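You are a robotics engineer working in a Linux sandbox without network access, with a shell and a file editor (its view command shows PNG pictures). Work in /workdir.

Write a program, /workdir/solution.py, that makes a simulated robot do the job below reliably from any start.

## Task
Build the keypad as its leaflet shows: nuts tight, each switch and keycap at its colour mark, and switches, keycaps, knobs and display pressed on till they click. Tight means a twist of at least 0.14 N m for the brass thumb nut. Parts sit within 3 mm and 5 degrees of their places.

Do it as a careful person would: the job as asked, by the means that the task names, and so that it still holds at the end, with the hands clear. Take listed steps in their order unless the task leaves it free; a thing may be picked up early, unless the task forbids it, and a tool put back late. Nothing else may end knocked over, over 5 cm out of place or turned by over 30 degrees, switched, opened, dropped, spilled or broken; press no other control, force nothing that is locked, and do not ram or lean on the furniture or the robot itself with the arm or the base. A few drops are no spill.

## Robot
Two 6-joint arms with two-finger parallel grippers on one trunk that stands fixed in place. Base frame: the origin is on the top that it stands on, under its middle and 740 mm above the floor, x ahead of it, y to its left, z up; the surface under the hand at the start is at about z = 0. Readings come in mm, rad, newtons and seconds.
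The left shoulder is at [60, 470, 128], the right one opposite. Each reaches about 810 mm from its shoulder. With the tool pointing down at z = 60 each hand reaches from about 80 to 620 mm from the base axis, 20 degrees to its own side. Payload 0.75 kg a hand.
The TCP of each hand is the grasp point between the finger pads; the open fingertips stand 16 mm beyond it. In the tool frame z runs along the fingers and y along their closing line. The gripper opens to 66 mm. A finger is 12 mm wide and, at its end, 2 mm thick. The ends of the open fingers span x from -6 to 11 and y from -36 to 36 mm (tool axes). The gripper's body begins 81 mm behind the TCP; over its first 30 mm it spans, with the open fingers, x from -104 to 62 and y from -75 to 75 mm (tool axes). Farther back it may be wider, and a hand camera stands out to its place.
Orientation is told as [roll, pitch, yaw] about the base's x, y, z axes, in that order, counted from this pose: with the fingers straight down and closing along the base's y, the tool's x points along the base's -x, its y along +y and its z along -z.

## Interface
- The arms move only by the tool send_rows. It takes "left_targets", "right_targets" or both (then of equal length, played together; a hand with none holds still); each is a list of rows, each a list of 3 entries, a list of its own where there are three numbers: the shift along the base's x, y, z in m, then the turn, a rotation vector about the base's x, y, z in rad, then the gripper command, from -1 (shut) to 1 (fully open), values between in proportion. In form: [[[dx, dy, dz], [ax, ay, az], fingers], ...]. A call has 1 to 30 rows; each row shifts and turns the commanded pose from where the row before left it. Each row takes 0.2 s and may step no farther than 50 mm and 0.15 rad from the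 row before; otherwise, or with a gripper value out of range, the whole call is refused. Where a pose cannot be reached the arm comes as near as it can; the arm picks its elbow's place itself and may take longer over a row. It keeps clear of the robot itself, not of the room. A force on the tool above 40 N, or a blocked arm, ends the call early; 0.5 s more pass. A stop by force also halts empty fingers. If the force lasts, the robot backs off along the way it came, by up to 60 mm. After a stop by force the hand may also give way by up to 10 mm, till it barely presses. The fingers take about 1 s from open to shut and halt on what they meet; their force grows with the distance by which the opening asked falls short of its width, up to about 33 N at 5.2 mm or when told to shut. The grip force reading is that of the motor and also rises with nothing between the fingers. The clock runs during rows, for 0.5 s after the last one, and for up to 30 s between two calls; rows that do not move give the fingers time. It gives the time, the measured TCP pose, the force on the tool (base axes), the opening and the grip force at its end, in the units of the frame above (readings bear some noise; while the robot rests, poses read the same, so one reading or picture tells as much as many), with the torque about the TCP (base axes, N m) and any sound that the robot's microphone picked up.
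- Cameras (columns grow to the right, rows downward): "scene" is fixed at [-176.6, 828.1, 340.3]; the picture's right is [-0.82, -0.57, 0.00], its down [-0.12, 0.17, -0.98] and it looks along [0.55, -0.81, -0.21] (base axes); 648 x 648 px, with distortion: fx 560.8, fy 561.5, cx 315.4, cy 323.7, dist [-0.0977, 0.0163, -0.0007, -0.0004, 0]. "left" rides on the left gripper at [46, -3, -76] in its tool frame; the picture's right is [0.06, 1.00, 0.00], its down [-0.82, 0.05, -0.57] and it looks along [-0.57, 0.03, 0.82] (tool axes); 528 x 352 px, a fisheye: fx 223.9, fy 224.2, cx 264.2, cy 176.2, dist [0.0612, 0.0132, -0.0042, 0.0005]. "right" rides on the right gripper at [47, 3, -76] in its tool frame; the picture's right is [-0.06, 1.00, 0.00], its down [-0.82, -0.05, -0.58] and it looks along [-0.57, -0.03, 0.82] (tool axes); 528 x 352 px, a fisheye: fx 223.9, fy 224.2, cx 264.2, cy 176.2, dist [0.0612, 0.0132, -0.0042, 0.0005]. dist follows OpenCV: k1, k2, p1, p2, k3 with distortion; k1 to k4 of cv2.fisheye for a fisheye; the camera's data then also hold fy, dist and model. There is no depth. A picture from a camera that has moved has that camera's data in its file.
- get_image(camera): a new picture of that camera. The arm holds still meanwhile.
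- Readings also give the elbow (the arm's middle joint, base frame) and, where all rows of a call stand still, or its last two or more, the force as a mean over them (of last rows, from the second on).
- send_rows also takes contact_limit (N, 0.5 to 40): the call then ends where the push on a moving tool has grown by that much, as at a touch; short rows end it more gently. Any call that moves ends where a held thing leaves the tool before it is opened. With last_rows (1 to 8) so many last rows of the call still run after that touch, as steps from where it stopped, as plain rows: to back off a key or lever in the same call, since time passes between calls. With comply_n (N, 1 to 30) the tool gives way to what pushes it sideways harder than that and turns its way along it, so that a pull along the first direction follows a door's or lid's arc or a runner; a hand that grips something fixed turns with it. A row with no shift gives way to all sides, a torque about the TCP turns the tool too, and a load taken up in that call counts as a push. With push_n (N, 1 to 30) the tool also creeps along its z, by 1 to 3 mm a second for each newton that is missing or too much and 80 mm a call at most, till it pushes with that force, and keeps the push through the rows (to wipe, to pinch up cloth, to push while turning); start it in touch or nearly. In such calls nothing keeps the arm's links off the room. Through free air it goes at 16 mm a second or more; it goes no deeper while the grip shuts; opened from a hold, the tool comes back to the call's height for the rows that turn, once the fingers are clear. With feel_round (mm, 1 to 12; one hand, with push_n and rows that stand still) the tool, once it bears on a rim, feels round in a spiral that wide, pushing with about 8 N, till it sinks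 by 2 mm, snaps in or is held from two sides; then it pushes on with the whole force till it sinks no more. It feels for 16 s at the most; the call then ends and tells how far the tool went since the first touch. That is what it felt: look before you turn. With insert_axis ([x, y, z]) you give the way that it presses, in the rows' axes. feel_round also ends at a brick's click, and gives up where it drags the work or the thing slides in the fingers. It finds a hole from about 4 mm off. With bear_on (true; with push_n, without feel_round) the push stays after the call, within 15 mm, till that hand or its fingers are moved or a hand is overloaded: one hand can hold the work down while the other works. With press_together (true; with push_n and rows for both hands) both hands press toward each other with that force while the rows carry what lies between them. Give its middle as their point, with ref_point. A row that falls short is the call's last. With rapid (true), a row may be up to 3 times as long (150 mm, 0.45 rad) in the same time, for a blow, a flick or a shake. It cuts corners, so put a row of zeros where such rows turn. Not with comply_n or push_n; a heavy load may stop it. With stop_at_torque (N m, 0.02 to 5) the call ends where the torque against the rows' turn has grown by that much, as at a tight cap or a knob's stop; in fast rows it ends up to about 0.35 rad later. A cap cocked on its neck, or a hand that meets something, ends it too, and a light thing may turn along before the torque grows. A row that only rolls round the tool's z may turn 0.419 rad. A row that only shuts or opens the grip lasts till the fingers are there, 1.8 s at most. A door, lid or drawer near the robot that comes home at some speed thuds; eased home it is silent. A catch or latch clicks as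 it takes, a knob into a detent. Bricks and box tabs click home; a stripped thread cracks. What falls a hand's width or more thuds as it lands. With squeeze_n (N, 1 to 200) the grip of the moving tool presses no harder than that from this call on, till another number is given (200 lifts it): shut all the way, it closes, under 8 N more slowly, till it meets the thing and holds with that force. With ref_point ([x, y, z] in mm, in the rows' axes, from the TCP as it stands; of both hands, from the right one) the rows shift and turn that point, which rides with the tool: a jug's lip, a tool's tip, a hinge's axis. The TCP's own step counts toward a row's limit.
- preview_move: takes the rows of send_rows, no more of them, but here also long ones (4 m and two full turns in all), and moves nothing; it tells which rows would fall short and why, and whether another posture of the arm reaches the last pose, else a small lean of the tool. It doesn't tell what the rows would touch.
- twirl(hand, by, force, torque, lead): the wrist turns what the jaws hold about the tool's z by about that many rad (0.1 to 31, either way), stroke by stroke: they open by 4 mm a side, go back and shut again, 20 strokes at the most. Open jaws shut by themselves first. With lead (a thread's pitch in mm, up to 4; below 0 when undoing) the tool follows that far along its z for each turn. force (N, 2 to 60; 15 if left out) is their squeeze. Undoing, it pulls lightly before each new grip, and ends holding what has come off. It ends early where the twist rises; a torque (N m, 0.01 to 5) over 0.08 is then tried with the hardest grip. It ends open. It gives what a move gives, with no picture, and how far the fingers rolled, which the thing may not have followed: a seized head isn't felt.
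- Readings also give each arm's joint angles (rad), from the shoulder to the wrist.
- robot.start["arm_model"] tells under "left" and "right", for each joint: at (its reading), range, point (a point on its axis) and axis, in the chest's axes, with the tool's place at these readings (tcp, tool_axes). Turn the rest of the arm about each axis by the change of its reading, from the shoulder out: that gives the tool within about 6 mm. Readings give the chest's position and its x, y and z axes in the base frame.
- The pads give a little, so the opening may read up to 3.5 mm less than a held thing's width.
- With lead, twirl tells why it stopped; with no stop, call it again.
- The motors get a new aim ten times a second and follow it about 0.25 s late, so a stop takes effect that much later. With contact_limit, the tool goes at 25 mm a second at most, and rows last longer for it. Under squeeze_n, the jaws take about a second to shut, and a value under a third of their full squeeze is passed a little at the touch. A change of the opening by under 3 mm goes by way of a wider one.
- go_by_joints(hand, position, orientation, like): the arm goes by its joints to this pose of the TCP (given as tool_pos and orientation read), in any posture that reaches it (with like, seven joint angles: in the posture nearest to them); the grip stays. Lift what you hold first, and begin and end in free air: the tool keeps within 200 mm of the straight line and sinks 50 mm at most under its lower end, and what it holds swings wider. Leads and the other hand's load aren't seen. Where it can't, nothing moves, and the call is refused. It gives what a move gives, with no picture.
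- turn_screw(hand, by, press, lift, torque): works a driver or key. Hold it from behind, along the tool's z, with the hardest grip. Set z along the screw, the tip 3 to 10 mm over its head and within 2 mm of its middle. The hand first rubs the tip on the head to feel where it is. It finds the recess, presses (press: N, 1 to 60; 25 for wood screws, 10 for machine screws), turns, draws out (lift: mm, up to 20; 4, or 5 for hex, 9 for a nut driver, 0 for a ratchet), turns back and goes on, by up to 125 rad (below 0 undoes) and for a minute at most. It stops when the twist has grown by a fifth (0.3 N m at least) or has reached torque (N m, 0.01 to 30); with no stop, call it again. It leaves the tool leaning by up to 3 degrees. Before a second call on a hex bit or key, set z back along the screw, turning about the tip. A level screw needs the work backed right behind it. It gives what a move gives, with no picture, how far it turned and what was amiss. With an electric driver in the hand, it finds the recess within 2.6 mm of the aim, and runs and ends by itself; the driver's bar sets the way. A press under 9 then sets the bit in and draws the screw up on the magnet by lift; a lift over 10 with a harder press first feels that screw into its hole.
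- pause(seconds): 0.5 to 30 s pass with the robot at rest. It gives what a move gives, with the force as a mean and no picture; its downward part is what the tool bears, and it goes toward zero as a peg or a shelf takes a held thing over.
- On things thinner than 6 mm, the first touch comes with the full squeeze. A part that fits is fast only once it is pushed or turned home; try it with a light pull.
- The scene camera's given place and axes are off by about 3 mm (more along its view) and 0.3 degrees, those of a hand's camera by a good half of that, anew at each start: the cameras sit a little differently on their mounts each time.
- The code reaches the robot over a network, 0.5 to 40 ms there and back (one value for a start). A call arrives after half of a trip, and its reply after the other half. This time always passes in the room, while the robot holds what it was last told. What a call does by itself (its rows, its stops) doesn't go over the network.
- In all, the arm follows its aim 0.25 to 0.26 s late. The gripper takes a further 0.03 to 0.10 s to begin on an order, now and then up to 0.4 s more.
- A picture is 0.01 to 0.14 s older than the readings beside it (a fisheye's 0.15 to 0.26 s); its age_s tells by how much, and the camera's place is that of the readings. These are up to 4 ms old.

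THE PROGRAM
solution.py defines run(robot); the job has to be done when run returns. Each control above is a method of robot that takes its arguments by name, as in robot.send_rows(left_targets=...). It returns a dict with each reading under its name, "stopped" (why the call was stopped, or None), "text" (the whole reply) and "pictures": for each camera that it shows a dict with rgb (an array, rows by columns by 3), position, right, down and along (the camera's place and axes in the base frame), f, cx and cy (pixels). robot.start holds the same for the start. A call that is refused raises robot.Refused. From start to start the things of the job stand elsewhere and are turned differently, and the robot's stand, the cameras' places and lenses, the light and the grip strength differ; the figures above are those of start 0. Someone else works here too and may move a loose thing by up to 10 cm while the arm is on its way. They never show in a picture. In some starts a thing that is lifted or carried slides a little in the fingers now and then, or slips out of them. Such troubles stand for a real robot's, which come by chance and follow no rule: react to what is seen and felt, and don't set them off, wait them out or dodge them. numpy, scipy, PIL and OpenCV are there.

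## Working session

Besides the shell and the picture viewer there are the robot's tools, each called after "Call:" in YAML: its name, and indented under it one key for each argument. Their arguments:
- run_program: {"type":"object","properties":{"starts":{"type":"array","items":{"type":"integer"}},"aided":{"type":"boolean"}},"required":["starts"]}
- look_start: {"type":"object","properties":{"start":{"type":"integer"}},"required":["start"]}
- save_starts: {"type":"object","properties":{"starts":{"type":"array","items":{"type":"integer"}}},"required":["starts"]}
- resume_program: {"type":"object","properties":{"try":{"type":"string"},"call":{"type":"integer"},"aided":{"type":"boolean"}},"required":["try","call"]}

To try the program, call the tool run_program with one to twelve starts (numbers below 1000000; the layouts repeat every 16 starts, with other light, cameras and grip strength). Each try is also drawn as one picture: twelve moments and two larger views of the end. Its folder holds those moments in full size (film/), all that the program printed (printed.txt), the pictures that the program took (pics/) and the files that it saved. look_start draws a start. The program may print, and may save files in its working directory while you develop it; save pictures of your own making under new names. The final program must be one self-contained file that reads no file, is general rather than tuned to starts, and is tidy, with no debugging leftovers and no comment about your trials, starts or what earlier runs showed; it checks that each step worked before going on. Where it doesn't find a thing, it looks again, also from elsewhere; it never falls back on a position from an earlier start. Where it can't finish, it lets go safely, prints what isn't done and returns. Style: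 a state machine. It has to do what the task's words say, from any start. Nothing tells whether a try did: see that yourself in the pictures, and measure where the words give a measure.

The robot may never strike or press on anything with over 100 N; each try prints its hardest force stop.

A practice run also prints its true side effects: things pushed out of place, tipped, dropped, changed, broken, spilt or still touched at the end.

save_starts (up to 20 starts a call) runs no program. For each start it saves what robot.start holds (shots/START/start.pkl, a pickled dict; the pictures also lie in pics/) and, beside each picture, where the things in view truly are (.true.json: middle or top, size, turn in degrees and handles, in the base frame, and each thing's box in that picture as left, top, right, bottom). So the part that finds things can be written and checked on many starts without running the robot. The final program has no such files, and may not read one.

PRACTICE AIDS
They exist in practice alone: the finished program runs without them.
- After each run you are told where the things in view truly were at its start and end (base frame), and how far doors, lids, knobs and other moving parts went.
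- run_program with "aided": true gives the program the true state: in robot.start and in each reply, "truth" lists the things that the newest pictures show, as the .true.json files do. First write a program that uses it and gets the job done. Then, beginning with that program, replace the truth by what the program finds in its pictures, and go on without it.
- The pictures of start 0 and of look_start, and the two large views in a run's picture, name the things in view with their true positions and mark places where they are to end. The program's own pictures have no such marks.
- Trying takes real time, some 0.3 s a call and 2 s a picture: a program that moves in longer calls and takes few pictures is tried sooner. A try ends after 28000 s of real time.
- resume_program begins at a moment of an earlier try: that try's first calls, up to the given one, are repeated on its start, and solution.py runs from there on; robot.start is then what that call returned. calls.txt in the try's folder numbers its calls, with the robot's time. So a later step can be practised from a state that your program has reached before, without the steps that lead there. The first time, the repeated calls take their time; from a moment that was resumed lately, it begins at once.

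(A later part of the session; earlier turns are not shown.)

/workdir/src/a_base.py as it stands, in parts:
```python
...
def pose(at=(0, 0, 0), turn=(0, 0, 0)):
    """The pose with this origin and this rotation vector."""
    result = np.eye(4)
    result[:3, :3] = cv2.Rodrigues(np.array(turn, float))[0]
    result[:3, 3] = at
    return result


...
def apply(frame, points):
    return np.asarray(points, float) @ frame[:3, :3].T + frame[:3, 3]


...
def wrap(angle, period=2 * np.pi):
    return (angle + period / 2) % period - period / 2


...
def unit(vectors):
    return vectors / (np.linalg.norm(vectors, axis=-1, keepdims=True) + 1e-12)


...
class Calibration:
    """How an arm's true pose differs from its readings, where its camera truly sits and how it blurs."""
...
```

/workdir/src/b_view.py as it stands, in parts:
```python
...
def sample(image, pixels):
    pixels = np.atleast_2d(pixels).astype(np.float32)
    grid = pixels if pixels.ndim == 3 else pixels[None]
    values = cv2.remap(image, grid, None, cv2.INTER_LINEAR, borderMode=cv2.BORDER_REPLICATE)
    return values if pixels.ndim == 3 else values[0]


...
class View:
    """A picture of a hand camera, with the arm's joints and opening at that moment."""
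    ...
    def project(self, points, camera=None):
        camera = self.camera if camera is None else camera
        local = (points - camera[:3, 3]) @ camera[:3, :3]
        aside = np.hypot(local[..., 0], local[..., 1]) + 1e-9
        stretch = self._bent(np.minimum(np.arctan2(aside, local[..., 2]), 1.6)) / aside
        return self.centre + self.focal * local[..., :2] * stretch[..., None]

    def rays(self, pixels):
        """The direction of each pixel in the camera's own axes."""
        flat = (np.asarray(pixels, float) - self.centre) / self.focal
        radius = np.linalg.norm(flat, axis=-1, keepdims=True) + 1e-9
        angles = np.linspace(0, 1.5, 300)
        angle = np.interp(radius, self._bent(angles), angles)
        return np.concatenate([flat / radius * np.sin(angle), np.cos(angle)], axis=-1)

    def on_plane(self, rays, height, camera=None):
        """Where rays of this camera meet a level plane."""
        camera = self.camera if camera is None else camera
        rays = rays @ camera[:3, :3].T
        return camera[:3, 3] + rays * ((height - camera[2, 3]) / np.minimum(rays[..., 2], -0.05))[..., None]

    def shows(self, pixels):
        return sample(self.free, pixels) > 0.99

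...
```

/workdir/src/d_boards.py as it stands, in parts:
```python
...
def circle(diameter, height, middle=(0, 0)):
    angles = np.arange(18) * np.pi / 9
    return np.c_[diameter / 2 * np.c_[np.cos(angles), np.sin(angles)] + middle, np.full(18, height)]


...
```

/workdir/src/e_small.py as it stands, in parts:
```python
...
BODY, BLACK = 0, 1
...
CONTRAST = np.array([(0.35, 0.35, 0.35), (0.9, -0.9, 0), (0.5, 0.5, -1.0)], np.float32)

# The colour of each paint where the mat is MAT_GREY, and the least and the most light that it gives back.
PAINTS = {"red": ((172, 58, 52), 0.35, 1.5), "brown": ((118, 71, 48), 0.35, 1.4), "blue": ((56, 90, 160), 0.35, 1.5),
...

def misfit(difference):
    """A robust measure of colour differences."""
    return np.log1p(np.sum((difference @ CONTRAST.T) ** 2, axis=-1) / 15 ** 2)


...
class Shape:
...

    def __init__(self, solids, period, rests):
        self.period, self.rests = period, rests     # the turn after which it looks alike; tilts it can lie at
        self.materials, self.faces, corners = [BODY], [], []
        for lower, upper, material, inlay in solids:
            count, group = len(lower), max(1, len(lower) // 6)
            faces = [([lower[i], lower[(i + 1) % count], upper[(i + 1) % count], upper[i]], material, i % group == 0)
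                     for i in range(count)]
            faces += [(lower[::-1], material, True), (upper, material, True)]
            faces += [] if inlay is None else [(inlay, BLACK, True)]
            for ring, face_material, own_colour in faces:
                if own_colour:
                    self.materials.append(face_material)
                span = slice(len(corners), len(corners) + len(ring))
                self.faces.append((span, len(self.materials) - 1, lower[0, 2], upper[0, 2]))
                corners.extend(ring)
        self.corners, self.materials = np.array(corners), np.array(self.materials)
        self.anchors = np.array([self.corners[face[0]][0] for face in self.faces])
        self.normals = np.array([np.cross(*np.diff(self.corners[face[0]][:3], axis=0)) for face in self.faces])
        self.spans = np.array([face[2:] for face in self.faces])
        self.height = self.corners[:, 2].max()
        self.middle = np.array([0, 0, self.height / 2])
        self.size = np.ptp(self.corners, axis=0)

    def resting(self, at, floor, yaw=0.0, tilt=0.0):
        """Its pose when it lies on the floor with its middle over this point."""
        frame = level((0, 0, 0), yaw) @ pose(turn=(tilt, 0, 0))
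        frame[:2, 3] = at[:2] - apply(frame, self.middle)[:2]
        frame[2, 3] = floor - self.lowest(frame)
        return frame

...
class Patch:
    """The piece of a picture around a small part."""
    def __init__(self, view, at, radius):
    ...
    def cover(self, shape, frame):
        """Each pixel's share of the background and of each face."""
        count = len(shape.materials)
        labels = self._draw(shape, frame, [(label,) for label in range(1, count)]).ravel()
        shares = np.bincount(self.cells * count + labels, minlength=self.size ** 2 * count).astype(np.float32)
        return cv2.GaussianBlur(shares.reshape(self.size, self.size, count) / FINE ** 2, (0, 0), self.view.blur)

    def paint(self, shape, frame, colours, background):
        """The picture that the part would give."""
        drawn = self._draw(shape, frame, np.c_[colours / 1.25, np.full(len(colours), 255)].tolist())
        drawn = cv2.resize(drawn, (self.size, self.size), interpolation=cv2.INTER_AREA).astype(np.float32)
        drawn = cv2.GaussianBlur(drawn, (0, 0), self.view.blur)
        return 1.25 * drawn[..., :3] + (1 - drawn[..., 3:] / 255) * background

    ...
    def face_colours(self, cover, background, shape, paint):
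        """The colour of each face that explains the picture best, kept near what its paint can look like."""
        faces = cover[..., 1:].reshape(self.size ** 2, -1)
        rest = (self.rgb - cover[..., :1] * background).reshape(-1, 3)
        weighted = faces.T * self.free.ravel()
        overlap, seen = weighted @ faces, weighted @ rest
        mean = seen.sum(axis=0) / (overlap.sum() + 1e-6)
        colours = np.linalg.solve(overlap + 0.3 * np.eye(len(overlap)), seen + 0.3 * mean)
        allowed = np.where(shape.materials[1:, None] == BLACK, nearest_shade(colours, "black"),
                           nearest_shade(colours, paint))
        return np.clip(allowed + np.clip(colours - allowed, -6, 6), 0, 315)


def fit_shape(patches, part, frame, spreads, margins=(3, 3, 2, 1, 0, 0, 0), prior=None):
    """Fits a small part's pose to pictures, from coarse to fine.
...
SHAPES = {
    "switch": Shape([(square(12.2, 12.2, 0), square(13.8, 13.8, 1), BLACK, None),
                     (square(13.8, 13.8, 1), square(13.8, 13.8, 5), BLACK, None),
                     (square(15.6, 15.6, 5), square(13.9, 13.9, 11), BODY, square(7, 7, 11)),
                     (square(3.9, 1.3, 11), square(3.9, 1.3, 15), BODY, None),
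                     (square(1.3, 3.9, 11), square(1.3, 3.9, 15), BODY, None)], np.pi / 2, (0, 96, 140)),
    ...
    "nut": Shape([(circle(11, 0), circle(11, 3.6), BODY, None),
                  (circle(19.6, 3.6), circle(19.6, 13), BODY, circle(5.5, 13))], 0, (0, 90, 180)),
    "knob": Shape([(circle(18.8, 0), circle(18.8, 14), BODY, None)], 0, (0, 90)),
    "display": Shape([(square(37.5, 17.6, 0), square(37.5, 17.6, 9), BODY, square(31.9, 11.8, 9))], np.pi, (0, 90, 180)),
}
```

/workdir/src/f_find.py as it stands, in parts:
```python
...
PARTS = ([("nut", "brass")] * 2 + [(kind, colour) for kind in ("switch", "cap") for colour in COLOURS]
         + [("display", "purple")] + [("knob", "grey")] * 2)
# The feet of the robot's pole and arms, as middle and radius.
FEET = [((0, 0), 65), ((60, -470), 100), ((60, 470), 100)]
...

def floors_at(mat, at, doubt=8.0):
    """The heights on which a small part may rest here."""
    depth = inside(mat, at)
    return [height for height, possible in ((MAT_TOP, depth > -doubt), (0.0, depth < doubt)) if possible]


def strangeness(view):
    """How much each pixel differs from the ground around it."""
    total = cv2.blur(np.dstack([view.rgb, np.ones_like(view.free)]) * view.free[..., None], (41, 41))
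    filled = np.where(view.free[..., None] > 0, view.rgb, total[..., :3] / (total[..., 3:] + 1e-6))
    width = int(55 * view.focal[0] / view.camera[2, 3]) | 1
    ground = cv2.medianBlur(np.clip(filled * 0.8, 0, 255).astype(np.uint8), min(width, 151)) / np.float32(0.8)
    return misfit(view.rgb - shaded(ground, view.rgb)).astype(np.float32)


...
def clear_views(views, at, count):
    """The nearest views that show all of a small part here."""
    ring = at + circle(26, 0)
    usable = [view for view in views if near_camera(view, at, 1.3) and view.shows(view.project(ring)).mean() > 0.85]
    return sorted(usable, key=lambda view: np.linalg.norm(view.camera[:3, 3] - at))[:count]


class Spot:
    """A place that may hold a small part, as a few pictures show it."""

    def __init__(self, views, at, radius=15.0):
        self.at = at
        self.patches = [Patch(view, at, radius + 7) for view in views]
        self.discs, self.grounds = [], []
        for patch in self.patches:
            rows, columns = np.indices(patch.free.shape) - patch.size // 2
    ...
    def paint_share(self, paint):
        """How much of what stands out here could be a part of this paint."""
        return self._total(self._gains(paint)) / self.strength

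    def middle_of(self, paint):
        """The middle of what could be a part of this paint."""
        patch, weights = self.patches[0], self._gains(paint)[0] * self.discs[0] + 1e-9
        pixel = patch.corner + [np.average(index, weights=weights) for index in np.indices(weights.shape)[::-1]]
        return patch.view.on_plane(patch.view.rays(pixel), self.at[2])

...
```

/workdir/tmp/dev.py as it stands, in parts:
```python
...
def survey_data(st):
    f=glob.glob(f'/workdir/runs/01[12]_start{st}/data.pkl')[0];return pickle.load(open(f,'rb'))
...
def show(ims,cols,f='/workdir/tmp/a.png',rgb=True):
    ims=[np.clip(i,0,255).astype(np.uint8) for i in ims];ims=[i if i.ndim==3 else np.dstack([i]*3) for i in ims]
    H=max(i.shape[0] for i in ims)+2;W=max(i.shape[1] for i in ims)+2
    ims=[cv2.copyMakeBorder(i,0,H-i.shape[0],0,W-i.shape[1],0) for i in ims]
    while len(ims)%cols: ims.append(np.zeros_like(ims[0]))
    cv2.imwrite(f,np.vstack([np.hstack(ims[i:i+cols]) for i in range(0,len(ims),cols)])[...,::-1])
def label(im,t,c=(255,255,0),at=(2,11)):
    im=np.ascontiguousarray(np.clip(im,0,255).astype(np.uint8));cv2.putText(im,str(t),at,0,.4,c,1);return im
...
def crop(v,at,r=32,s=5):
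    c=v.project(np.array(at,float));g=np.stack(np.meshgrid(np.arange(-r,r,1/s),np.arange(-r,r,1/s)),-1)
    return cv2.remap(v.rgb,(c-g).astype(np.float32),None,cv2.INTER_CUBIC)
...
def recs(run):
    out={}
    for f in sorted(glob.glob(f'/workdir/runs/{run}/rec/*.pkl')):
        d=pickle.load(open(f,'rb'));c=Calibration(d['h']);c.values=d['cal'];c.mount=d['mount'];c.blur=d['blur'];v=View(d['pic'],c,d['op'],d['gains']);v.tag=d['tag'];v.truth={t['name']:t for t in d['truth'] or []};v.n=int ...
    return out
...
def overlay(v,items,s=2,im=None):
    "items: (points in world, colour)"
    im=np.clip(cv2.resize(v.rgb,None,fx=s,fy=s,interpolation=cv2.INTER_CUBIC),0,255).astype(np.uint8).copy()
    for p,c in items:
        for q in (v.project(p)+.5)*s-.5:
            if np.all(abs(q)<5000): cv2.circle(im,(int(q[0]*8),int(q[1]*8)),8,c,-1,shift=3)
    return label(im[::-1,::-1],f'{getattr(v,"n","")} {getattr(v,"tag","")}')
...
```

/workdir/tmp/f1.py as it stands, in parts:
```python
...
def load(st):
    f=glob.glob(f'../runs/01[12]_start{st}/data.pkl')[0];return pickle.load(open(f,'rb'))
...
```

View /workdir/runs/025_start18/film.png

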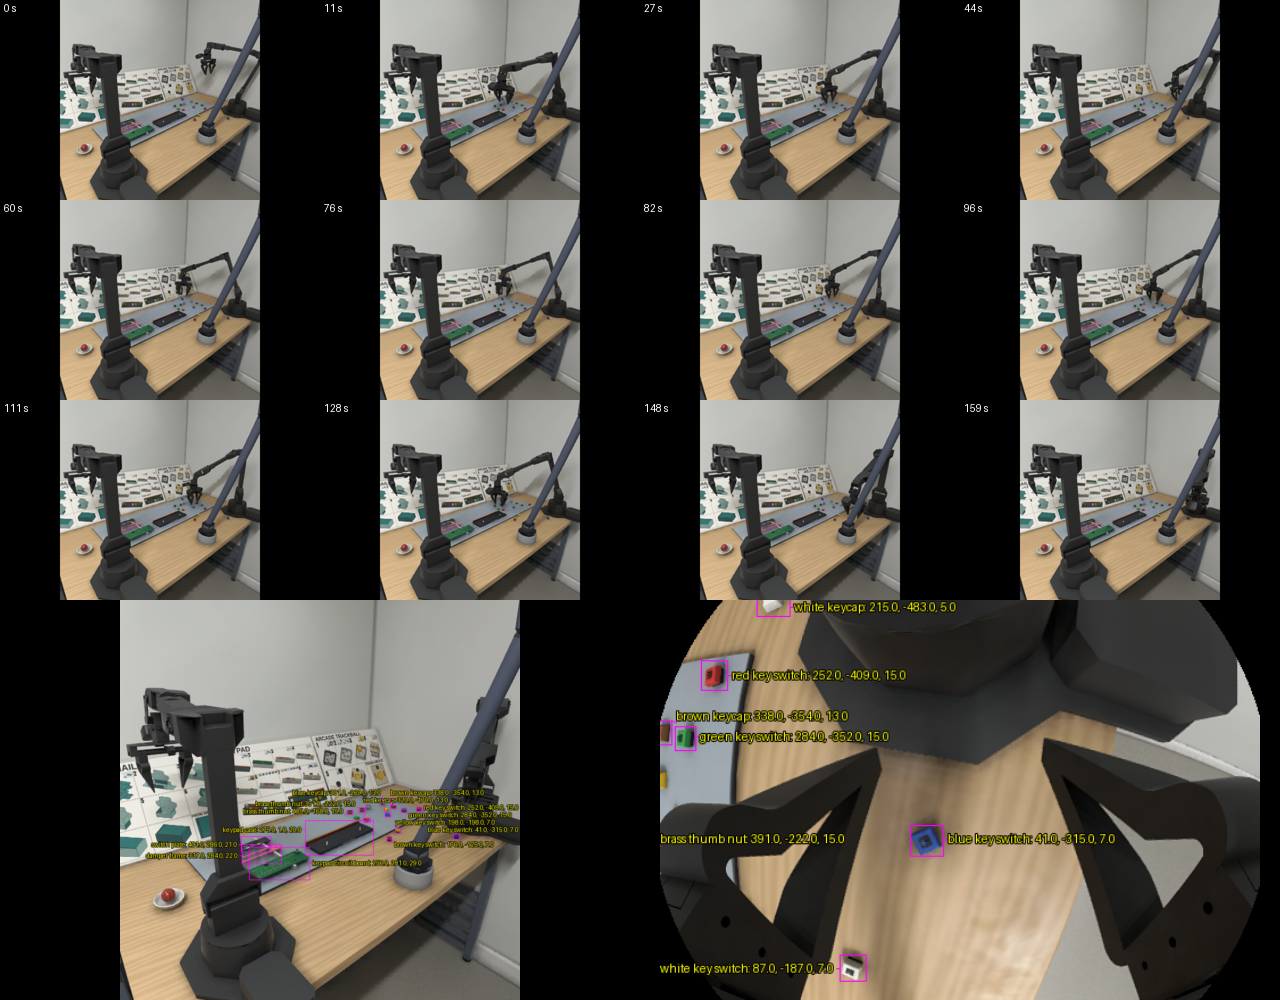

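```bash
cd /workdir; for f in runs/025_*/log.txt; do grep -A1 "#" $f | grep -v "^--" | sed 's/send_rows  | right hand out of reach, approached as far as the arm can//; s/the arm would meet//' | cut -c1-130 | paste -sd' ' | sed "s|^|${f:14:2} |; s/  #/\n   #/g"; done | head -50; python3 - <<'E'
exec(open('/workdir/tmp/dev.py').read())
print([(survey_data(s)['start']['left_tool_pos'],survey_data(s)['start']['right_tool_pos']) for s in range(16)])
for st in (17,30,29,18,16):
    for l in open(f'runs/025_start{st}/log.txt'):
        m=__import__('re').match(r'\d+ \d \[ *(-?\d+)\. +(-?\d+)\.',l)
        if m and np.hypot(int(m[1])-60,int(m[2])+470)<165: print(st,l.strip()[:130])
E
```

```text
16 
17 
   #111 : row 9 (row 9:  the robot's body; short by 11.0 mm and 0.105 rad) 20 0 [   2. -380.   12.] strain 0.12 [  -2.9 -370.1   59.5] [  0.   28.6 120. ] miss [-22.4 -33.  -10.3] [ 0.   1.5 -0.1]
18 
   #113 : row 4 (row 4:  the robot's body; short by 16.0 mm and 0.14 rad) 21 0 [  -5. -380.   12.] strain 0.07 [ -10.4 -370.1   59.5] [  0.   28.6 120. ] miss [-29.  -13.9  -9.2] [ 2.1  5.1 -2.5] 
   #115 send_rows  | stopped in row 3 (right hand): the force on the tool passed its limit at 46 N (the readings are from after the
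19 
   #113 : row 20 (row 20:  the robot's body; short by 15.0 mm and 0.105 rad) 21 0 [  -0. -382.   12.] strain 0.17 [  -5.9 -373.1   59.5] [  0.   28.6 120. ] miss [ -0.5 -15.7  -8.2] [-0.1  2.  -0.2] 
   #115 : row 1 (row 1:  the robot's body; short by 17.0 mm and 0.0 rad) 
   #116 : row 1 (row 1:  the robot's body; short by 13.0 mm and 0.122 rad)
20 
   #50 : row 10 (row 10:  the robot's body; short by 0.0 mm and 0.07 rad) 4 1 [ 210. -405.   12.] strain 0.78 [ 206.5 -403.2   63.2] [  0.   0. 150.] miss [-1.2  2.4 -3.7] [0.9 0.2 0.1] 
   #112 : row 14 (row 14:  the robot's body; short by 7.0 mm and 0.07 rad) 20 0 [  49. -358.   12.] strain 0.06 [  49.  -347.7   59.5] [ 0.  28.6 90. ] miss [-14.7 -24.7 -16.5] [ 0.7  2.3 -0.7] 
   #114 : row 1 (row 1:  the robot's body; short by 6.0 mm and 0.0 rad) 21 0 [  -4. -384.   12.] strain 0.18 [  -8.9 -374.6   59.5] [  0.   28.6 120. ] miss [-72.2 -47.8 -20.9] [ 0.4  1.4 -2. ] 
   #116 : row 26 (row 26: joint 6 at its end (1 is at the shoulder); short by 12.0 mm and 0.122 rad) 
   #117 : row 1 (row 1: joint 6 at its end (1 is at the shoulder); short by 13.0 mm and 0.105 rad)
21 
23 
   #48 : row 10 (row 10:  the robot's body; short by 0.0 mm and 0.052 rad) 3 0 [ 200. -417.   12.] strain 0.00 [ 206.9 -413.3   61.8] [ 0.  14.3 30. ] miss [-11.2   0.5  -4.4] [ 1.4 -2.   1.4] 
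   #90 : row 23 (row 23: the arm is stretched; short by 10.0 mm and 0.122 rad) 14 0 [458. -32.  12.] strain 0.12 [458.5 -38.9  61.8] [  0.   14.3 -90. ] miss [ 7.4 15.5 -6. ] [-1.   0.3  1.7] 
   #94 : row 25 (row 25: joint 6 at its end (1 is at the shoulder); short by 1.0 mm and 0.105 rad) 
   #95 : row 1 (row 1: joint 6 at its end (1 is at the shoulder); short by 2.0 mm and 0.122 rad) 15 1 [ 358. -134.   12.] strain 0.00 [ 354.5 -133.5   63.2] [  0.   0. 180.] miss [ 10.1  24.5 -11.3] [-2.5 -2.  -0.4] 
   #107 send_rows  | the right upper arm leant on something, up to 48 N stopped in row 8 (right hand): the arm was blocked (upper a 18 1 [ 184. -261.   12.] the right arm was stopped on its way: stopped in row 8 (right hand): the arm was blocked (upper arm on so 
   #108 send_rows  | the right upper arm leant on something, up to 58 N stopped in row 2 (right hand): the arm was blocked (upper a 
   #109 go_by_joints  | the right upper arm leant on something, up to 18 N 
   #110 send_rows  | the right upper arm leant on something, up to 9 N 19 0 [ 214. -165.   12.] strain 0.00 [ 210.5 -165.    63.2] [  0.   0. 180.] miss [2.4 5.3 5.8] [-2.2 -2.9  1. ] 
   #119 : row 17 (row 17:  the robot's body; short by 19.0 mm and 0.105 rad) 21 0 [   7. -382.   12.] strain 0.24 [   1.6 -373.1   59.5] [  0.   28.6 120. ] miss [  6.9 -16.9  -6.4] [-1.8  2.6  0. ]
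24 
   #8 : row 3 (row 3:  the other arm; short by 17.0 mm and 0.07 rad) cpu 9.478654228 
   #108 : row 7 (row 7:  the robot's body; short by 22.0 mm and 0.052 rad) 18 0 [ 103. -374.   12.] strain 0.21 [ 108.4 -364.1   59.5] [ 0.  28.6 60. ] miss [-64.9  35.9 -12.1] [ 1.1  1.7 -0.8] 
   #118 : row 8 (row 8:  the robot's body; short by 28.0 mm and 0.052 rad) 21 0 [  46. -364.   12.] strain 0.21 [  46.  -353.7   59.5] [ 0.  28.6 90. ] miss [-63.8   9.8 -24.9] [-0.1  2.7  0.2]
27 
   #8 : row 4 (row 4:  the other arm; short by 30.0 mm and 0.122 rad) 
   #12 : row 2 (row 2:  the other arm; short by 24.0 mm and 0.0 rad) cpu 7.623797362 
   #34 send_rows  | stopped in row 6 (right hand): the force on the tool passed its limit at 40 N (the readings are from after the  0 0 [ 175. -522.   12.] the right arm was stopped on its way: stopped in row 6 (right hand): the force on the tool passed its limi 
   #75 : row 3 (row 3:  the robot's body; short by 8.0 mm and 0.07 rad) 11 0 [ 151. -399.   12.] strain 0.03 [ 160.4 -393.6   59.5] [ 0.  28.6 30. ] miss [ -3.8  -3.1 -12. ] [-0.2  0.2 -0.3] 
   #101 : row 9 (row 9:  the robot's body; short by 15.0 mm and 0.052 rad) 18 0 [  92. -370.   12.] strain 0.33 [  97.9 -361.1   59.5] [ 0.  28.6 60. ] miss [-12.  -17.8 -29.6] [0.8 2.2 0. ]
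28 
   #85 : row 21 (row 21: the arm is stretched; short by 6.0 mm and 0.122 rad) 14 0 [499. -42.  12.] strain 0.00 [488.2 -42.   59.5] [  0.   28.6 180. ] miss [29.1 40.8 19.4] [ 3.3  3.7 -0.5] 
   #94 send_rows  | the right upper arm leant on something, up to 82 N stopped in row 13 (right hand): the arm was blocked (upper a 16 1 [ 209.5 -286.5   12. ] the right arm was stopped on its way: stopped in row 13 (right hand): the arm was blocked (upper arm o 
   #95 send_rows  | the right upper arm leant on something, up to 53 N stopped in row 2 (right hand): the arm was blocked (upper ar 
   #96 go_by_joints  | the right upper arm leant on something, up to 13 N 
   #97 send_rows  | the right upper arm leant on something, up to 17 N 17 0 [ 342. -108.   12.] strain 0.00 [ 343.2 -111.    63.2] [  0.   0. -60.] miss [1.9 5.5 7.3] [-2.4 -2.3  0. ] 
   #113 : row 26 (row 26:  the robot's body; short by 9.0 mm and 0.122 rad) 21 0 [  -4. -382.   12.] strain 0.14 [  -8.9 -373.1   59.5] [  0.   28.6 120. ] miss [ -0.2 -18.2 -11.4] [-1.1  2.2 -0.9] 
   #115 : row 1 (row 1:  the robot's body; short by 12.0 mm and 0.0 rad) 
   #116 : row 1 (row 1:  the robot's body; short by 15.0 mm and 0.122 rad)
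29 
   #111 : row 19 (row 19:  the robot's body; short by 7.0 mm and 0.07 rad) 20 0 [  54. -368.   12.] strain 0.27 [  53.5 -356.7   59.5] [ 0.  28.6 90. ] miss [ -5.5 -16.4 -10.2] [ 1.   2.4 -1.1] 
   #113 : row 2 (row 2:  the robot's body; short by 8.0 mm and 0.087 rad) 21 0 [   2. -382.   12.] strain 0.20 [  -2.9 -373.1   59.5] [  0.   28.6 120. ] miss [-56.9 -26.  -18.7] [ 1.5 -0.4 -2.3] 
   #115 : row 1 (row 1:  the robot's body; short by 20.0 mm and 0.0 rad) 
[([394.7, 471.5, 212.3], [327.3, -299.5, 220.0]), ([394.5, 469.5, 201.9], [311.9, -443.3, 311.8]), ([395.8, 468.3, 253.4], [336.2, -469.8, 261.1]), ([287.5, 16.7, 217.9], [294.9, -332.9, 328.5]), ([394.7, 471.0, 202.1], [314.0, -331.3, 316.3]), ([395.4, 471.3, 246.1], [343.2, -492.9, 253.8]), ([287.5, -1.8, 217.8], [305.9, -380.2, 243.9]), ([287.3, 2.1, 216.4], [295.8, -296.1, 332.7]), ([287.7, 10.6, 217.6], [263.3, -326.4, 344.0]), ([396.4, 469.3, 296.4], [334.3, -411.5, 302.9]), ([395.4, 472.0, 250.7], [322.0, -451.0, 257.3]), ([394.6, 468.6, 237.7], [281.2, -416.2, 245.1]), ([394.4, 471.0, 201.9], [288.6, -346.4, 306.3]), ([395.3, 468.9, 242.0], [347.7, -374.8, 248.4]), ([396.3, 468.7, 295.0], [291.5, -372.4, 301.8]), ([288.0, -5.0, 218.1], [287.9, -303.7, 300.3])]
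17 18 0 [ 108. -352.   12.] strain 0.00 [ 112.9 -343.1   59.5] [ 0.  28.6 60. ] miss [-3.  -0.9 -0.1] [1.5 1.2 1. ]
17 20 0 [   2. -380.   12.] strain 0.12 [  -2.9 -370.1   59.5] [  0.   28.6 120. ] miss [-22.4 -33.  -10.3] [ 0.   1.5 -0.1]
17 21 0 [ -20. -364.   12.] strain 0.00 [ -25.4 -355.1   59.5] [  0.   28.6 120. ] miss [-23.2 -28.8  -9.5] [ 0.7 -0.2  0.4]
30 4 0 [ 188. -416.   12.] strain 0.09 [ 194.9 -411.8   61.8] [ 0.  14.3 30. ] miss [ 1.4 -0.6  2.3] [-0.7  0.7  1.8]
30 18 0 [ 121. -357.   12.] strain 0.00 [ 121.  -346.2   59.5] [ 0.  28.6 90. ] miss [-1.1  1.7  0.4] [1.3 0.3 0.6]
30 21 0 [  -6. -380.   12.] strain 0.06 [ -11.9 -370.1   59.5] [  0.   28.6 120. ] miss [ -0.7  -6.  -10.5] [-1.   2.2 -0.4]
29 0 0 [ 214. -471.   12.] strain 0.00 [ 220.4 -474.7   61.8] [  0.   14.3 -30. ] miss [ 0.4  1.8 -0.4] [ 0.1 -0.5  1.4]
29 2 0 [ 199. -418.   12.] strain 0.00 [ 205.4 -414.8   61.8] [ 0.  14.3 30. ] miss [-1.2  2.4  1.5] [0.7 0.5 2. ]
29 14 0 [ 156. -360.   12.] strain 0.02 [ 159.2 -353.6   61.8] [ 0.  14.3 60. ] miss [-1.9 -0.2 -0.1] [1.5 0.1 0.7]
29 20 0 [  54. -368.   12.] strain 0.27 [  53.5 -356.7   59.5] [ 0.  28.6 90. ] miss [ -5.5 -16.4 -10.2] [ 1.   2.4 -1.1]
29 21 0 [   2. -382.   12.] strain 0.20 [  -2.9 -373.1   59.5] [  0.   28.6 120. ] miss [-56.9 -26.  -18.7] [ 1.5 -0.4 -2.3]
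18 0 0 [ 211. -480.   12.] strain 0.00 [ 218.4 -480.    61.8] [ 0.  14.3  0. ] miss [0.7 0.2 0.3] [ 1.  -1.   0.6]
18 19 0 [  38. -314.   12.] strain 0.00 [  38.5 -306.1   61.8] [ 0.  14.3 90. ] miss [-2.2  2.1  0.6] [-0.2  1.8  0.5]
18 20 0 [  44. -360.   12.] strain 0.10 [  44.5 -349.2   59.5] [ 0.  28.6 90. ] miss [ 0.8  0.5 -0.5] [-0.5  3.   2.3]
18 21 0 [  -5. -380.   12.] strain 0.07 [ -10.4 -370.1   59.5] [  0.   28.6 120. ] miss [-29.  -13.9  -9.2] [ 2.1  5.1 -2.5]
16 3 0 [ 188. -418.   12.] strain 0.12 [ 194.9 -414.8   61.8] [ 0.  14.3 30. ] miss [-0.6  0.8 -0.5] [ 0.6 -0.3  1.7]
16 18 0 [ 134. -332.   12.] strain 0.00 [ 134.5 -324.1   61.8] [ 0.  14.3 90. ] miss [-0.3  2.  -1.2] [-0.1  1.3  1.3]
```

```bash
cd /workdir
cat >> tmp/dev.py <<'E'
def looks(st):
    "close looks of run 025: list of (at,[views],truth)"
    V=recs(f'025_start{st}');B=pickle.load(open(f'/workdir/runs/025_start{st}/B.pkl','rb'));out=[]
    for i,at in enumerate(B):
        vs=[v for v in V.values() if v.tag in((i,0),(i,1))]
        if not vs or at[0]<10 or np.hypot(at[0]-60,at[1]+470)<112: continue
        p=vs[0].project(at);T=pickle.load(open(f'/workdir/runs/025_start{st}/rec/%04d.pkl'%vs[0].n,'rb'))['truth']
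        near=[t for t in T if ('key ' in t['name'] or 'keycap' in t['name'] or 'nut' in t['name']) and np.linalg.norm(np.array(t['centre'][:2])-at[:2])<24]
        out.append((at,vs,min(near,key=lambda t:np.linalg.norm(np.array(t['centre'][:2])-at[:2])) if near else None))
    return out
E
python3 - <<'E'
exec(open('/workdir/tmp/dev.py').read())
ims=[]
for st in (16,19,20,21,24,28,29,30):
    for at,vs,t in looks(st):
        if t is None or t['tilt']>3 or (st in (16,24) ):
            ims.append(label(crop(vs[0],at,30,2),f'{st} '+(t['name'][:5]+t['name'][-3:]+str(t['tilt']) if t else '%d,%d'%tuple(at[:2]))))
print(len(ims));show(ims,15)
E
```

```text
99
```

View /workdir/tmp/a.png

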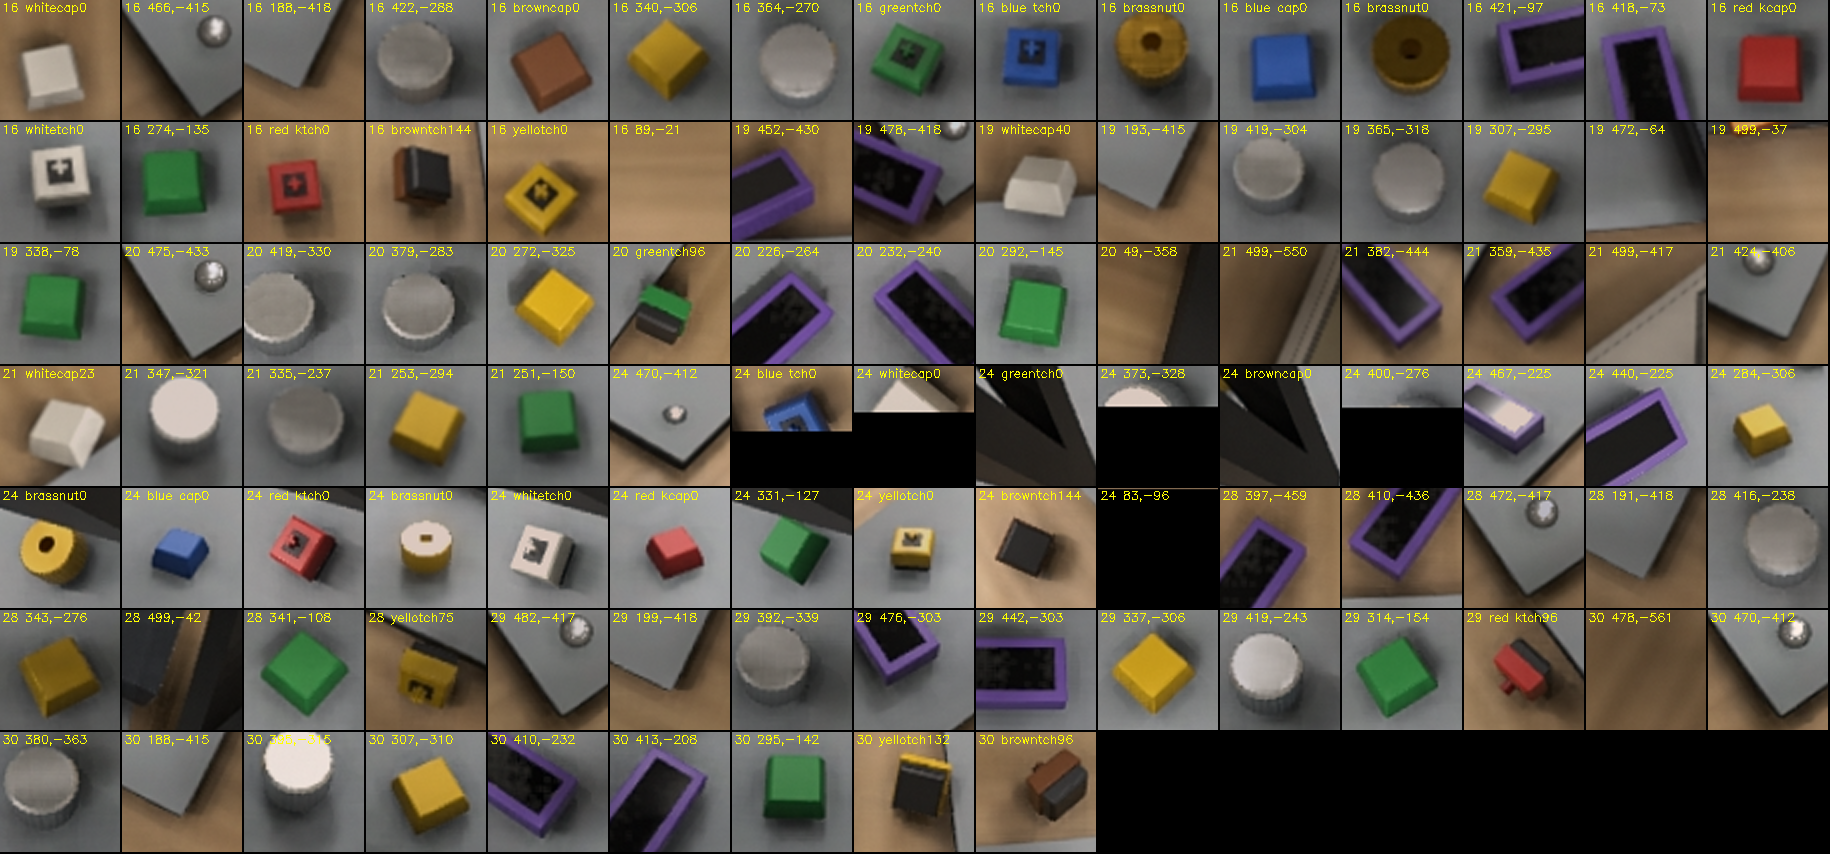

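```bash
cd /workdir; python3 - <<'E'
s=open('src/e_small.py').read()
a=s.index('# The colour of each paint');b=s.index('def misfit')
s=s[:a]+'''# The colour of each paint where the mat is MAT_GREY, the least and the most light that it gives back, and its gloss.
PAINTS = {"red": ((172, 58, 52), 0.35, 1.5, 50), "brown": ((118, 71, 48), 0.35, 1.4, 50),
          "blue": ((56, 90, 160), 0.35, 1.5, 50), "white": ((188, 182, 172), 0.5, 1.5, 50),
          "green": ((60, 126, 68), 0.35, 1.5, 50), "yellow": ((188, 150, 52), 0.35, 1.5, 50),
          "brass": ((140, 103, 30), 0.25, 2.0, 50), "grey": ((150, 149, 148), 0.3, 1.7, 50),
          "purple": ((100, 62, 160), 0.3, 1.5, 50), "black": ((40, 39, 38), 0.2, 1.3, 50)}
GLARE = np.array([235, 220, 210.0])


def nearest_shade(colours, paint):
    """The nearest colours that a paint can take in light, shade and gloss."""
    colour, least, most, glossy = PAINTS[paint]
    metric = CONTRAST.T @ CONTRAST
    toward, white = metric @ colour / (colour @ metric @ colour), metric.sum(axis=0) / metric.sum()
    gloss = 0
    for _ in range(4):
        shade = np.clip((colours - gloss) @ toward, least, most)[..., None] * colour
        gloss = np.clip((colours - shade) @ white, 0, glossy)[..., None]
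    return shade + gloss


'''+s[b:]
s=s.replace(', 50),',"),").replace(', 50)}',')}').replace(', the least and the most light that it gives back, and its gloss.',', and the least and the most light that it gives back.').replace('most, glossy =','most =').replace('0, glossy)','0, 50)').replace('GLARE = np.array([235, 220, 210.0])\n','')
s=s.replace('''def __init__(self, solids, period, rests):
        self.period, self.rests = period, rests     # the turn after which it looks alike; tilts it can lie at
''','''def __init__(self, solids, period, rests, mirrors=False):
        self.period, self.rests = period, rests     # the turn after which it looks alike; tilts it can lie at
        self.mirrors = mirrors                      # whether its top may glare
''')
s=s.replace('''        return np.clip(allowed + np.clip(colours - allowed, -6, 6), 0, 315)''','''        if shape.mirrors and colours[-2:].max() > 1.1 * MAT_GREY:
            allowed[-2:] = colours[-2:]
        return np.clip(allowed + np.clip(colours - allowed, -6, 6), 0, 315)''')
s=s.replace("circle(5.5, 13))], 0, (0, 90, 180))","circle(5.5, 13))], 0, (0, 90, 180), True)").replace("np.pi, (0, 90, 180)),\n}","np.pi,\n                     (0, 90, 180), True),\n}")
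open('src/e_small.py','w').write(s)
E
cat > tmp/u4.py <<'E'
exec(open('/workdir/tmp/dev.py').read())
def greyness(view,at):
    px=view.project(np.vstack([at+circle(d,0) for d in (36,46)]));rgb=sample(view.rgb,px)[view.shows(px)]
    return np.mean(rgb[:,0]-rgb[:,2]<0.15*rgb.max(axis=1)) if len(rgb) else .5
res=[]
for st in map(int,sys.argv[1:]):
    for at,vs,t in looks(st):
        for k,v in enumerate(vs[:1]):
            if not clear_views([v],at,1): continue
            t0=time.time();g=greyness(v,at);floor=8 if g>.5 else 0
            wide=Spot([v],at,20);paints={p:wide.paint_share(p) for p in PAINTS};fits={}
            for part in set(PARTS):
                if paints[part[1]]<max(paints.values())-.3: continue
                r=26 if part[0]=='display' else 15;c=Spot([v],at,r+5).middle_of(part[1]);c=Spot([v],c,r).middle_of(part[1])
                fits[part]=Spot([v],c,r).fit(part,floor)
            res.append(dict(st=st,at=at,t=t,g=g,paints=paints,fits=fits,strength=wide.strength,time=time.time()-t0,n=v.n))
pickle.dump(res,open(f'/workdir/tmp/u4_{sys.argv[1]}.pkl','wb'))
E
cat > tmp/u5.py <<'E'
exec(open('/workdir/tmp/dev.py').read())
R=sum([pickle.load(open(f,'rb')) for f in glob.glob('/workdir/tmp/u4_*.pkl')],[]);print(len(R),np.mean([r['time'] for r in R]))
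import collections;good=collections.defaultdict(list);ims=[]
for r in R:
    F=sorted(r['fits'].items(),key=lambda kv:-kv[1][0]);t=r['t'];lab=None
    if t: lab=('nut','brass') if 'nut' in t['name'] else ('switch' if 'switch' in t['name'] else 'cap',t['name'].split()[0])
    ok=F and F[0][1][0]>.7 and (lab is None or F[0][0]==lab and t['tilt']<3) and (len(F)<2 or F[0][1][0]-F[1][1][0]>.04)
    if ok: good[F[0][0]].append((F[0][1][0],F[0][1][0]-(F[1][1][0] if len(F)>1 else 0)))
    elif t or (F and F[0][1][0]>.45):
        v=pickle.load(open(f"/workdir/runs/025_start{r['st']}/rec/%04d.pkl"%r['n'],'rb'));c=Calibration('right');c.values=v['cal'];c.mount=v['mount'];v=View(v['pic'],c,66,v['gains'])
        im=overlay(v,[(apply(F[0][1][1],SHAPES[F[0][0][0]].corners),(255,0,255))],2)[::-1,::-1];p=(v.project(r['at'])*2).astype(int)
        im=cv2.getRectSubPix(np.ascontiguousarray(im),(130,130),(float(p[0]),float(p[1])))[::-1,::-1]
        im=label(im,f"{r['st']} "+(f"{lab[1][:3]}{lab[0][:2]} {t['tilt']}" if t else ''))
        for i,(p,(s,_)) in enumerate(F[:2]): im=label(im,f'{p[1][:3]}{p[0][:2]} {s:.2f}',at=(2,113+12*i))
        ims.append(im)
for k,v in good.items(): print(k,len(v),np.min(v,0),np.median(v,0))
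show(ims,13)
E
(python3 tmp/u4.py 16 17 18 19 20 21 > tmp/o1.txt 2>&1 &  python3 tmp/u4.py 23 24 27 28 29 30 > tmp/o2.txt 2>&1; wait); cat tmp/o1.txt tmp/o2.txt; python3 tmp/u5.py
```

```text
233 1.1754354970137961
('cap', 'white') 9 [0.74 0.06] [0.8  0.18]
('cap', 'brown') 10 [0.8  0.05] [0.86 0.09]
('cap', 'yellow') 11 [0.71 0.12] [0.83 0.21]
('switch', 'green') 9 [0.72 0.17] [0.8  0.22]
('switch', 'blue') 11 [0.73 0.16] [0.82 0.22]
('nut', 'brass') 20 [0.72 0.06] [0.83 0.16]
('cap', 'blue') 12 [0.8 0.1] [0.87 0.19]
('display', 'purple') 11 [0.71 0.36] [0.78 0.49]
('cap', 'red') 11 [0.76 0.07] [0.86 0.2 ]
('cap', 'green') 11 [0.81 0.11] [0.85 0.18]
('switch', 'red') 10 [0.77 0.11] [0.81 0.24]
('switch', 'brown') 6 [0.7  0.04] [0.74 0.08]
('switch', 'yellow') 4 [0.75 0.31] [0.78 0.32]
('knob', 'grey') 4 [0.75 0.15] [0.81 0.22]
('switch', 'white') 4 [0.71 0.46] [0.74 0.48]
```

View /workdir/tmp/a.png

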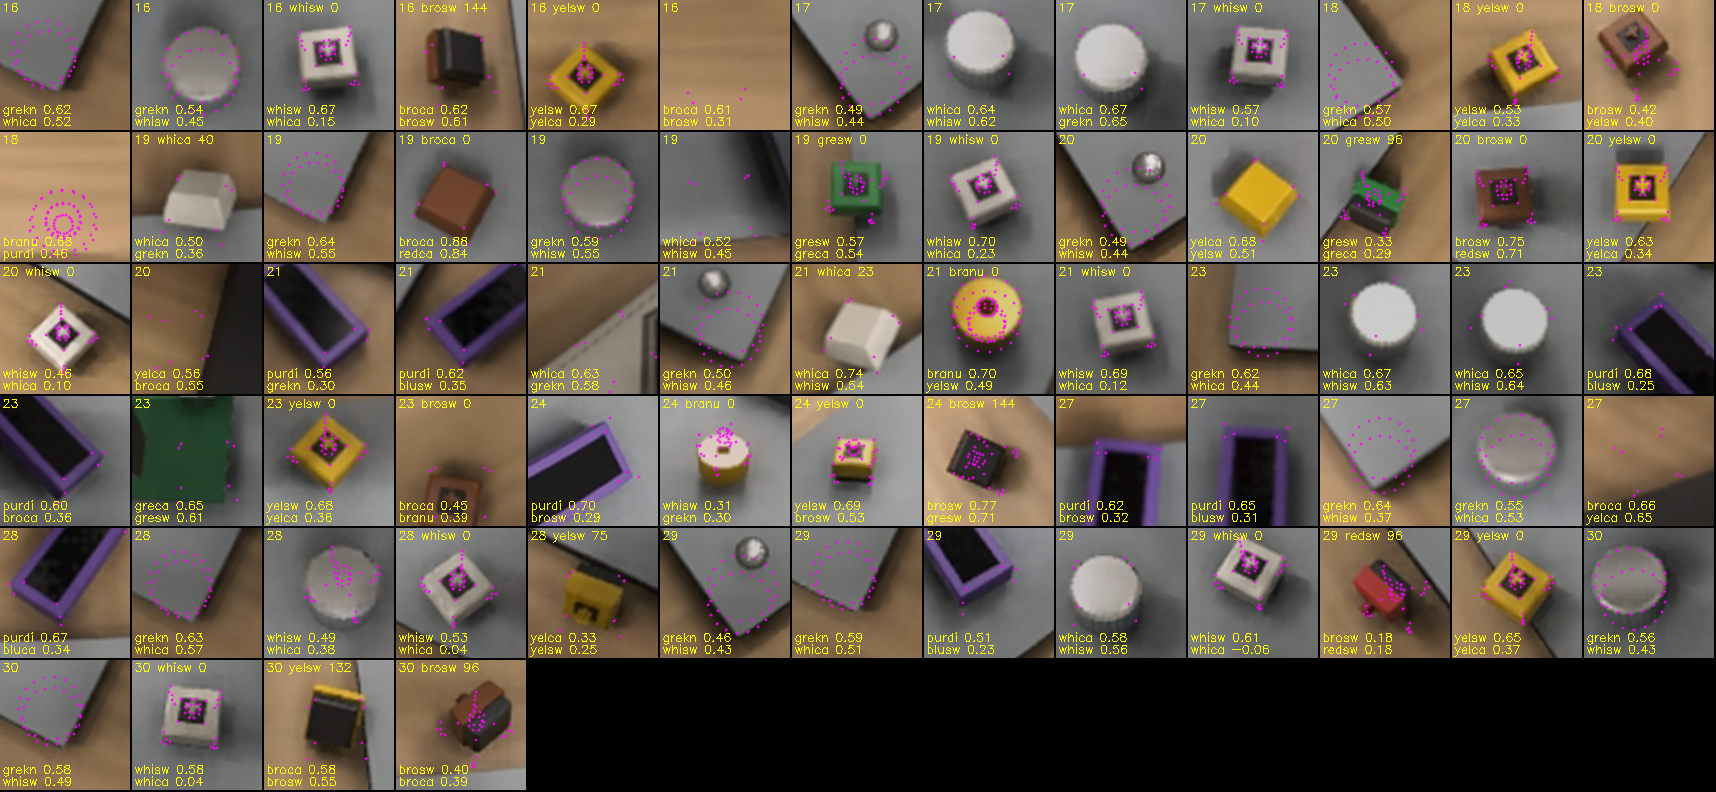

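```bash
cd /workdir; python3 - <<'E'
s=open('src/f_find.py').read()
s=s[:s.index('class Spot:')]
a=s.index('def floors_at');b=s.index('def strangeness')
s=s[:a]+'''def floors_at(view, at):
    """The heights on which a small part may rest here, by the colour of the ground around it."""
    pixels = view.project(np.vstack([at + circle(diameter, 0) for diameter in (38, 48)]))
    colours = sample(view.rgb, pixels)[view.shows(pixels)]
    grey = np.mean(np.r_[colours[:, 0] - colours[:, 2] < 0.15 * colours.max(axis=1), 0.5])
    return [MAT_TOP] if grey > 0.8 else [0.0] if grey < 0.2 else [MAT_TOP, 0.0]


'''+s[b:]
s+='''def edge_field(rgb):
    """For each pixel the direction of its edge, as a doubled angle; 1 long where the edge is clear."""
    image = cv2.GaussianBlur(rgb.astype(np.float32) @ CONTRAST.T, (0, 0), 0.6)
    across, down = cv2.Sobel(image, -1, 1, 0) / 8, cv2.Sobel(image, -1, 0, 1) / 8
    field = np.dstack([np.sum(across ** 2 - down ** 2, axis=2), np.sum(2 * across * down, axis=2)])
    return field / (np.sum(across ** 2 + down ** 2, axis=2, keepdims=True) + np.float32(FAINT_EDGE ** 2))


class Matcher:
    """Compares the edges of a drawn part with those of a picture, up to some mm around a point."""

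    def __init__(self, view, at, shape, around):
        radius = np.linalg.norm(shape.size) / 2
        self.view, self.at, self.shape = view, at, shape
        self.small, large = Patch(view, at, radius), Patch(view, at, radius + around)
        self.field = edge_field(large.rgb) * cv2.erode(large.free, np.ones((5, 5), np.uint8))[..., None]
        self.power = np.sum(self.field ** 2, axis=2)

    def match(self, frame):
        """How alike the edges are at best, from 0 to 1, and the pose shifted sideways to that place."""
        drawn = self.small.paint(self.shape, frame, self.shape.inks, np.float32((100, 100, 160)))
        template = edge_field(drawn)
        covered = cv2.dilate((drawn[..., 2] < 130).astype(np.float32), np.ones((3, 3), np.uint8))
        power = cv2.matchTemplate(self.power, covered, cv2.TM_CCORR) + np.sum(template ** 2)
        scores = 2 * cv2.matchTemplate(self.field, template, cv2.TM_CCORR) / power
        _, score, _, pixel = cv2.minMaxLoc(scores)
        pixel = self.view.project(self.at) + pixel - (len(scores) - 1) / 2
        return score, pose(self.view.on_plane(self.view.rays(pixel), self.at[2]) - self.at) @ frame


def paint_of(patches, kind, frame):
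    """The paint, among those of this kind of part, that its colour comes nearest to; None if it is like none."""
    shape, weights, total = SHAPES[kind], 1e-6, 0
    for patch in patches:
        body = patch.cover(shape, frame)[..., 1:][..., shape.materials[1:] == BODY].sum(axis=2) ** 4 * patch.free
        weights, total = weights + body.sum(), total + np.tensordot(body, patch.rgb)
    colour = (total / weights).astype(np.float32)
    hue, saturation, _ = cv2.cvtColor(colour.reshape(1, 1, 3), cv2.COLOR_RGB2HSV).ravel()
    paints = [paint for other, paint in PARTS if other == kind]
    if saturation < 0.24:
        return next((paint for paint in paints if paint not in PAINT_HUES), None)
    apart = {paint: abs(wrap(hue - PAINT_HUES[paint], 360)) for paint in paints if paint in PAINT_HUES}
    return min((paint for paint in apart if apart[paint] < 35), key=apart.get, default=None)


def patches_of(views, kind, frame):
    shape = SHAPES[kind]
    return [Patch(view, apply(frame, shape.middle), np.linalg.norm(shape.size) / 2 + 7) for view in views]


def likeness(views, kind, frame):
    """How well a part in this pose matches the edges in the pictures."""
    shape = SHAPES[kind]
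    return float(np.mean([Matcher(view, apply(frame, shape.middle), shape, 0).match(frame)[0] for view in views]))


def guesses(view, at, kind, floor, tilts, around):
    """For each tilt, how alike the best match is and its pose; the best first."""
    shape, found = SHAPES[kind], []
    for tilt in np.radians(tilts):
        period = 2 * np.pi if tilt % np.pi else shape.period
        frames = [shape.resting(at, floor, yaw, tilt) for yaw in np.arange(0, period - 0.01, np.pi / 12).tolist() or [0]]
        middle = view.on_plane(view.rays(view.project(at)), apply(frames[0], shape.middle)[2])
        matcher = Matcher(view, middle, shape, around)
        found.append(max((matcher.match(pose(np.r_[(middle - at)[:2], 0]) @ frame) for frame in frames), key=first))
    return sorted(found, key=first, reverse=True)


def first(entry):
    return entry[0]
'''
s=s.replace('''# The feet of''','''PAINT_HUES = {"red": 3, "brown": 20, "brass": 40, "yellow": 43, "green": 127, "blue": 220, "purple": 263}
FAINT_EDGE = 2.5
# The feet of''')
open('src/f_find.py','w').write(s)
s=open('src/e_small.py').read()
s=s.replace('''        self.height = self.corners''','''        # Colours to draw it in when only its edges matter.
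        self.inks = np.zeros((len(self.materials) - 1, 3))
        for face, normal in zip(self.faces, unit(self.normals)):
            shade = 25 * abs(normal[2]) + 10 * bool(period) * abs(normal[0])
            self.inks[face[1] - 1] = np.array((100, 100, 100) if self.materials[face[1]] == BODY else (20, 20, 20)) + shade
        self.height = self.corners''')
open('src/e_small.py','w').write(s)
E
cat > tmp/u4.py <<'E'
exec(open('/workdir/tmp/dev.py').read())
res=[]
for st in map(int,sys.argv[1:]):
    for at,vs,t in looks(st):
        for k,v in enumerate(vs[:1]):
            if not clear_views([v],at,1): continue
            t0=time.time();fits={};fl=floors_at(v,at)
            for kind in SHAPES:
                sc,f=guesses(v,at,kind,np.mean(fl),(0,),20 if kind=='display' else 14)[0]
                P=patches_of([v],kind,f);paint=paint_of(P,kind,f)
                if paint and sc>.3:
                    f=fit_shape(P,(kind,paint),f,(3,3,0,0,0,.2*bool(SHAPES[kind].period)),(1,0,0));fits[kind,paint]=(max(sc,likeness([v],kind,f)),f)
            res.append(dict(st=st,at=at,t=t,fits=fits,time=time.time()-t0,n=v.n))
pickle.dump(res,open(f'/workdir/tmp/u4_{sys.argv[1]}.pkl','wb'))
E
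sed -i 's/F\[0\]\[1\]\[0\]>.7 /F[0][1][0]>.72 /; s/F\[0\]\[1\]\[0\]>.45/F[0][1][0]>.5/; s/    elif t or (F and/    elif not F: print("none",r["st"],r["at"],lab) if t else 0\n    elif t or (F and/' tmp/u5.py
(python3 tmp/u4.py 16 17 18 19 20 21 > tmp/o1.txt 2>&1 &  python3 tmp/u4.py 23 24 27 28 29 30 > tmp/o2.txt 2>&1; wait); cat tmp/o1.txt tmp/o2.txt; python3 tmp/u5.py
```

```text
233 0.49424075466368844
('cap', 'white') 7 [0.86 0.07] [0.88 0.08]
('knob', 'grey') 18 [0.73 0.17] [0.8  0.24]
('cap', 'brown') 11 [0.89 0.08] [0.99 0.13]
('cap', 'yellow') 11 [0.9  0.06] [0.99 0.11]
('switch', 'green') 10 [0.92 0.25] [0.98 0.37]
('switch', 'blue') 11 [0.9  0.23] [1.01 0.35]
('nut', 'brass') 22 [0.89 0.23] [0.98 0.37]
('cap', 'blue') 11 [0.9  0.04] [0.97 0.11]
('display', 'purple') 23 [0.89 0.53] [0.98 0.98]
('cap', 'red') 10 [0.94 0.05] [0.98 0.12]
('switch', 'white') 12 [0.82 0.22] [0.85 0.32]
('cap', 'green') 11 [0.94 0.06] [0.98 0.12]
('switch', 'red') 10 [0.94 0.2 ] [0.98 0.35]
('switch', 'yellow') 10 [0.91 0.22] [1.01 0.34]
('switch', 'brown') 8 [0.89 0.26] [0.93 0.34]
```

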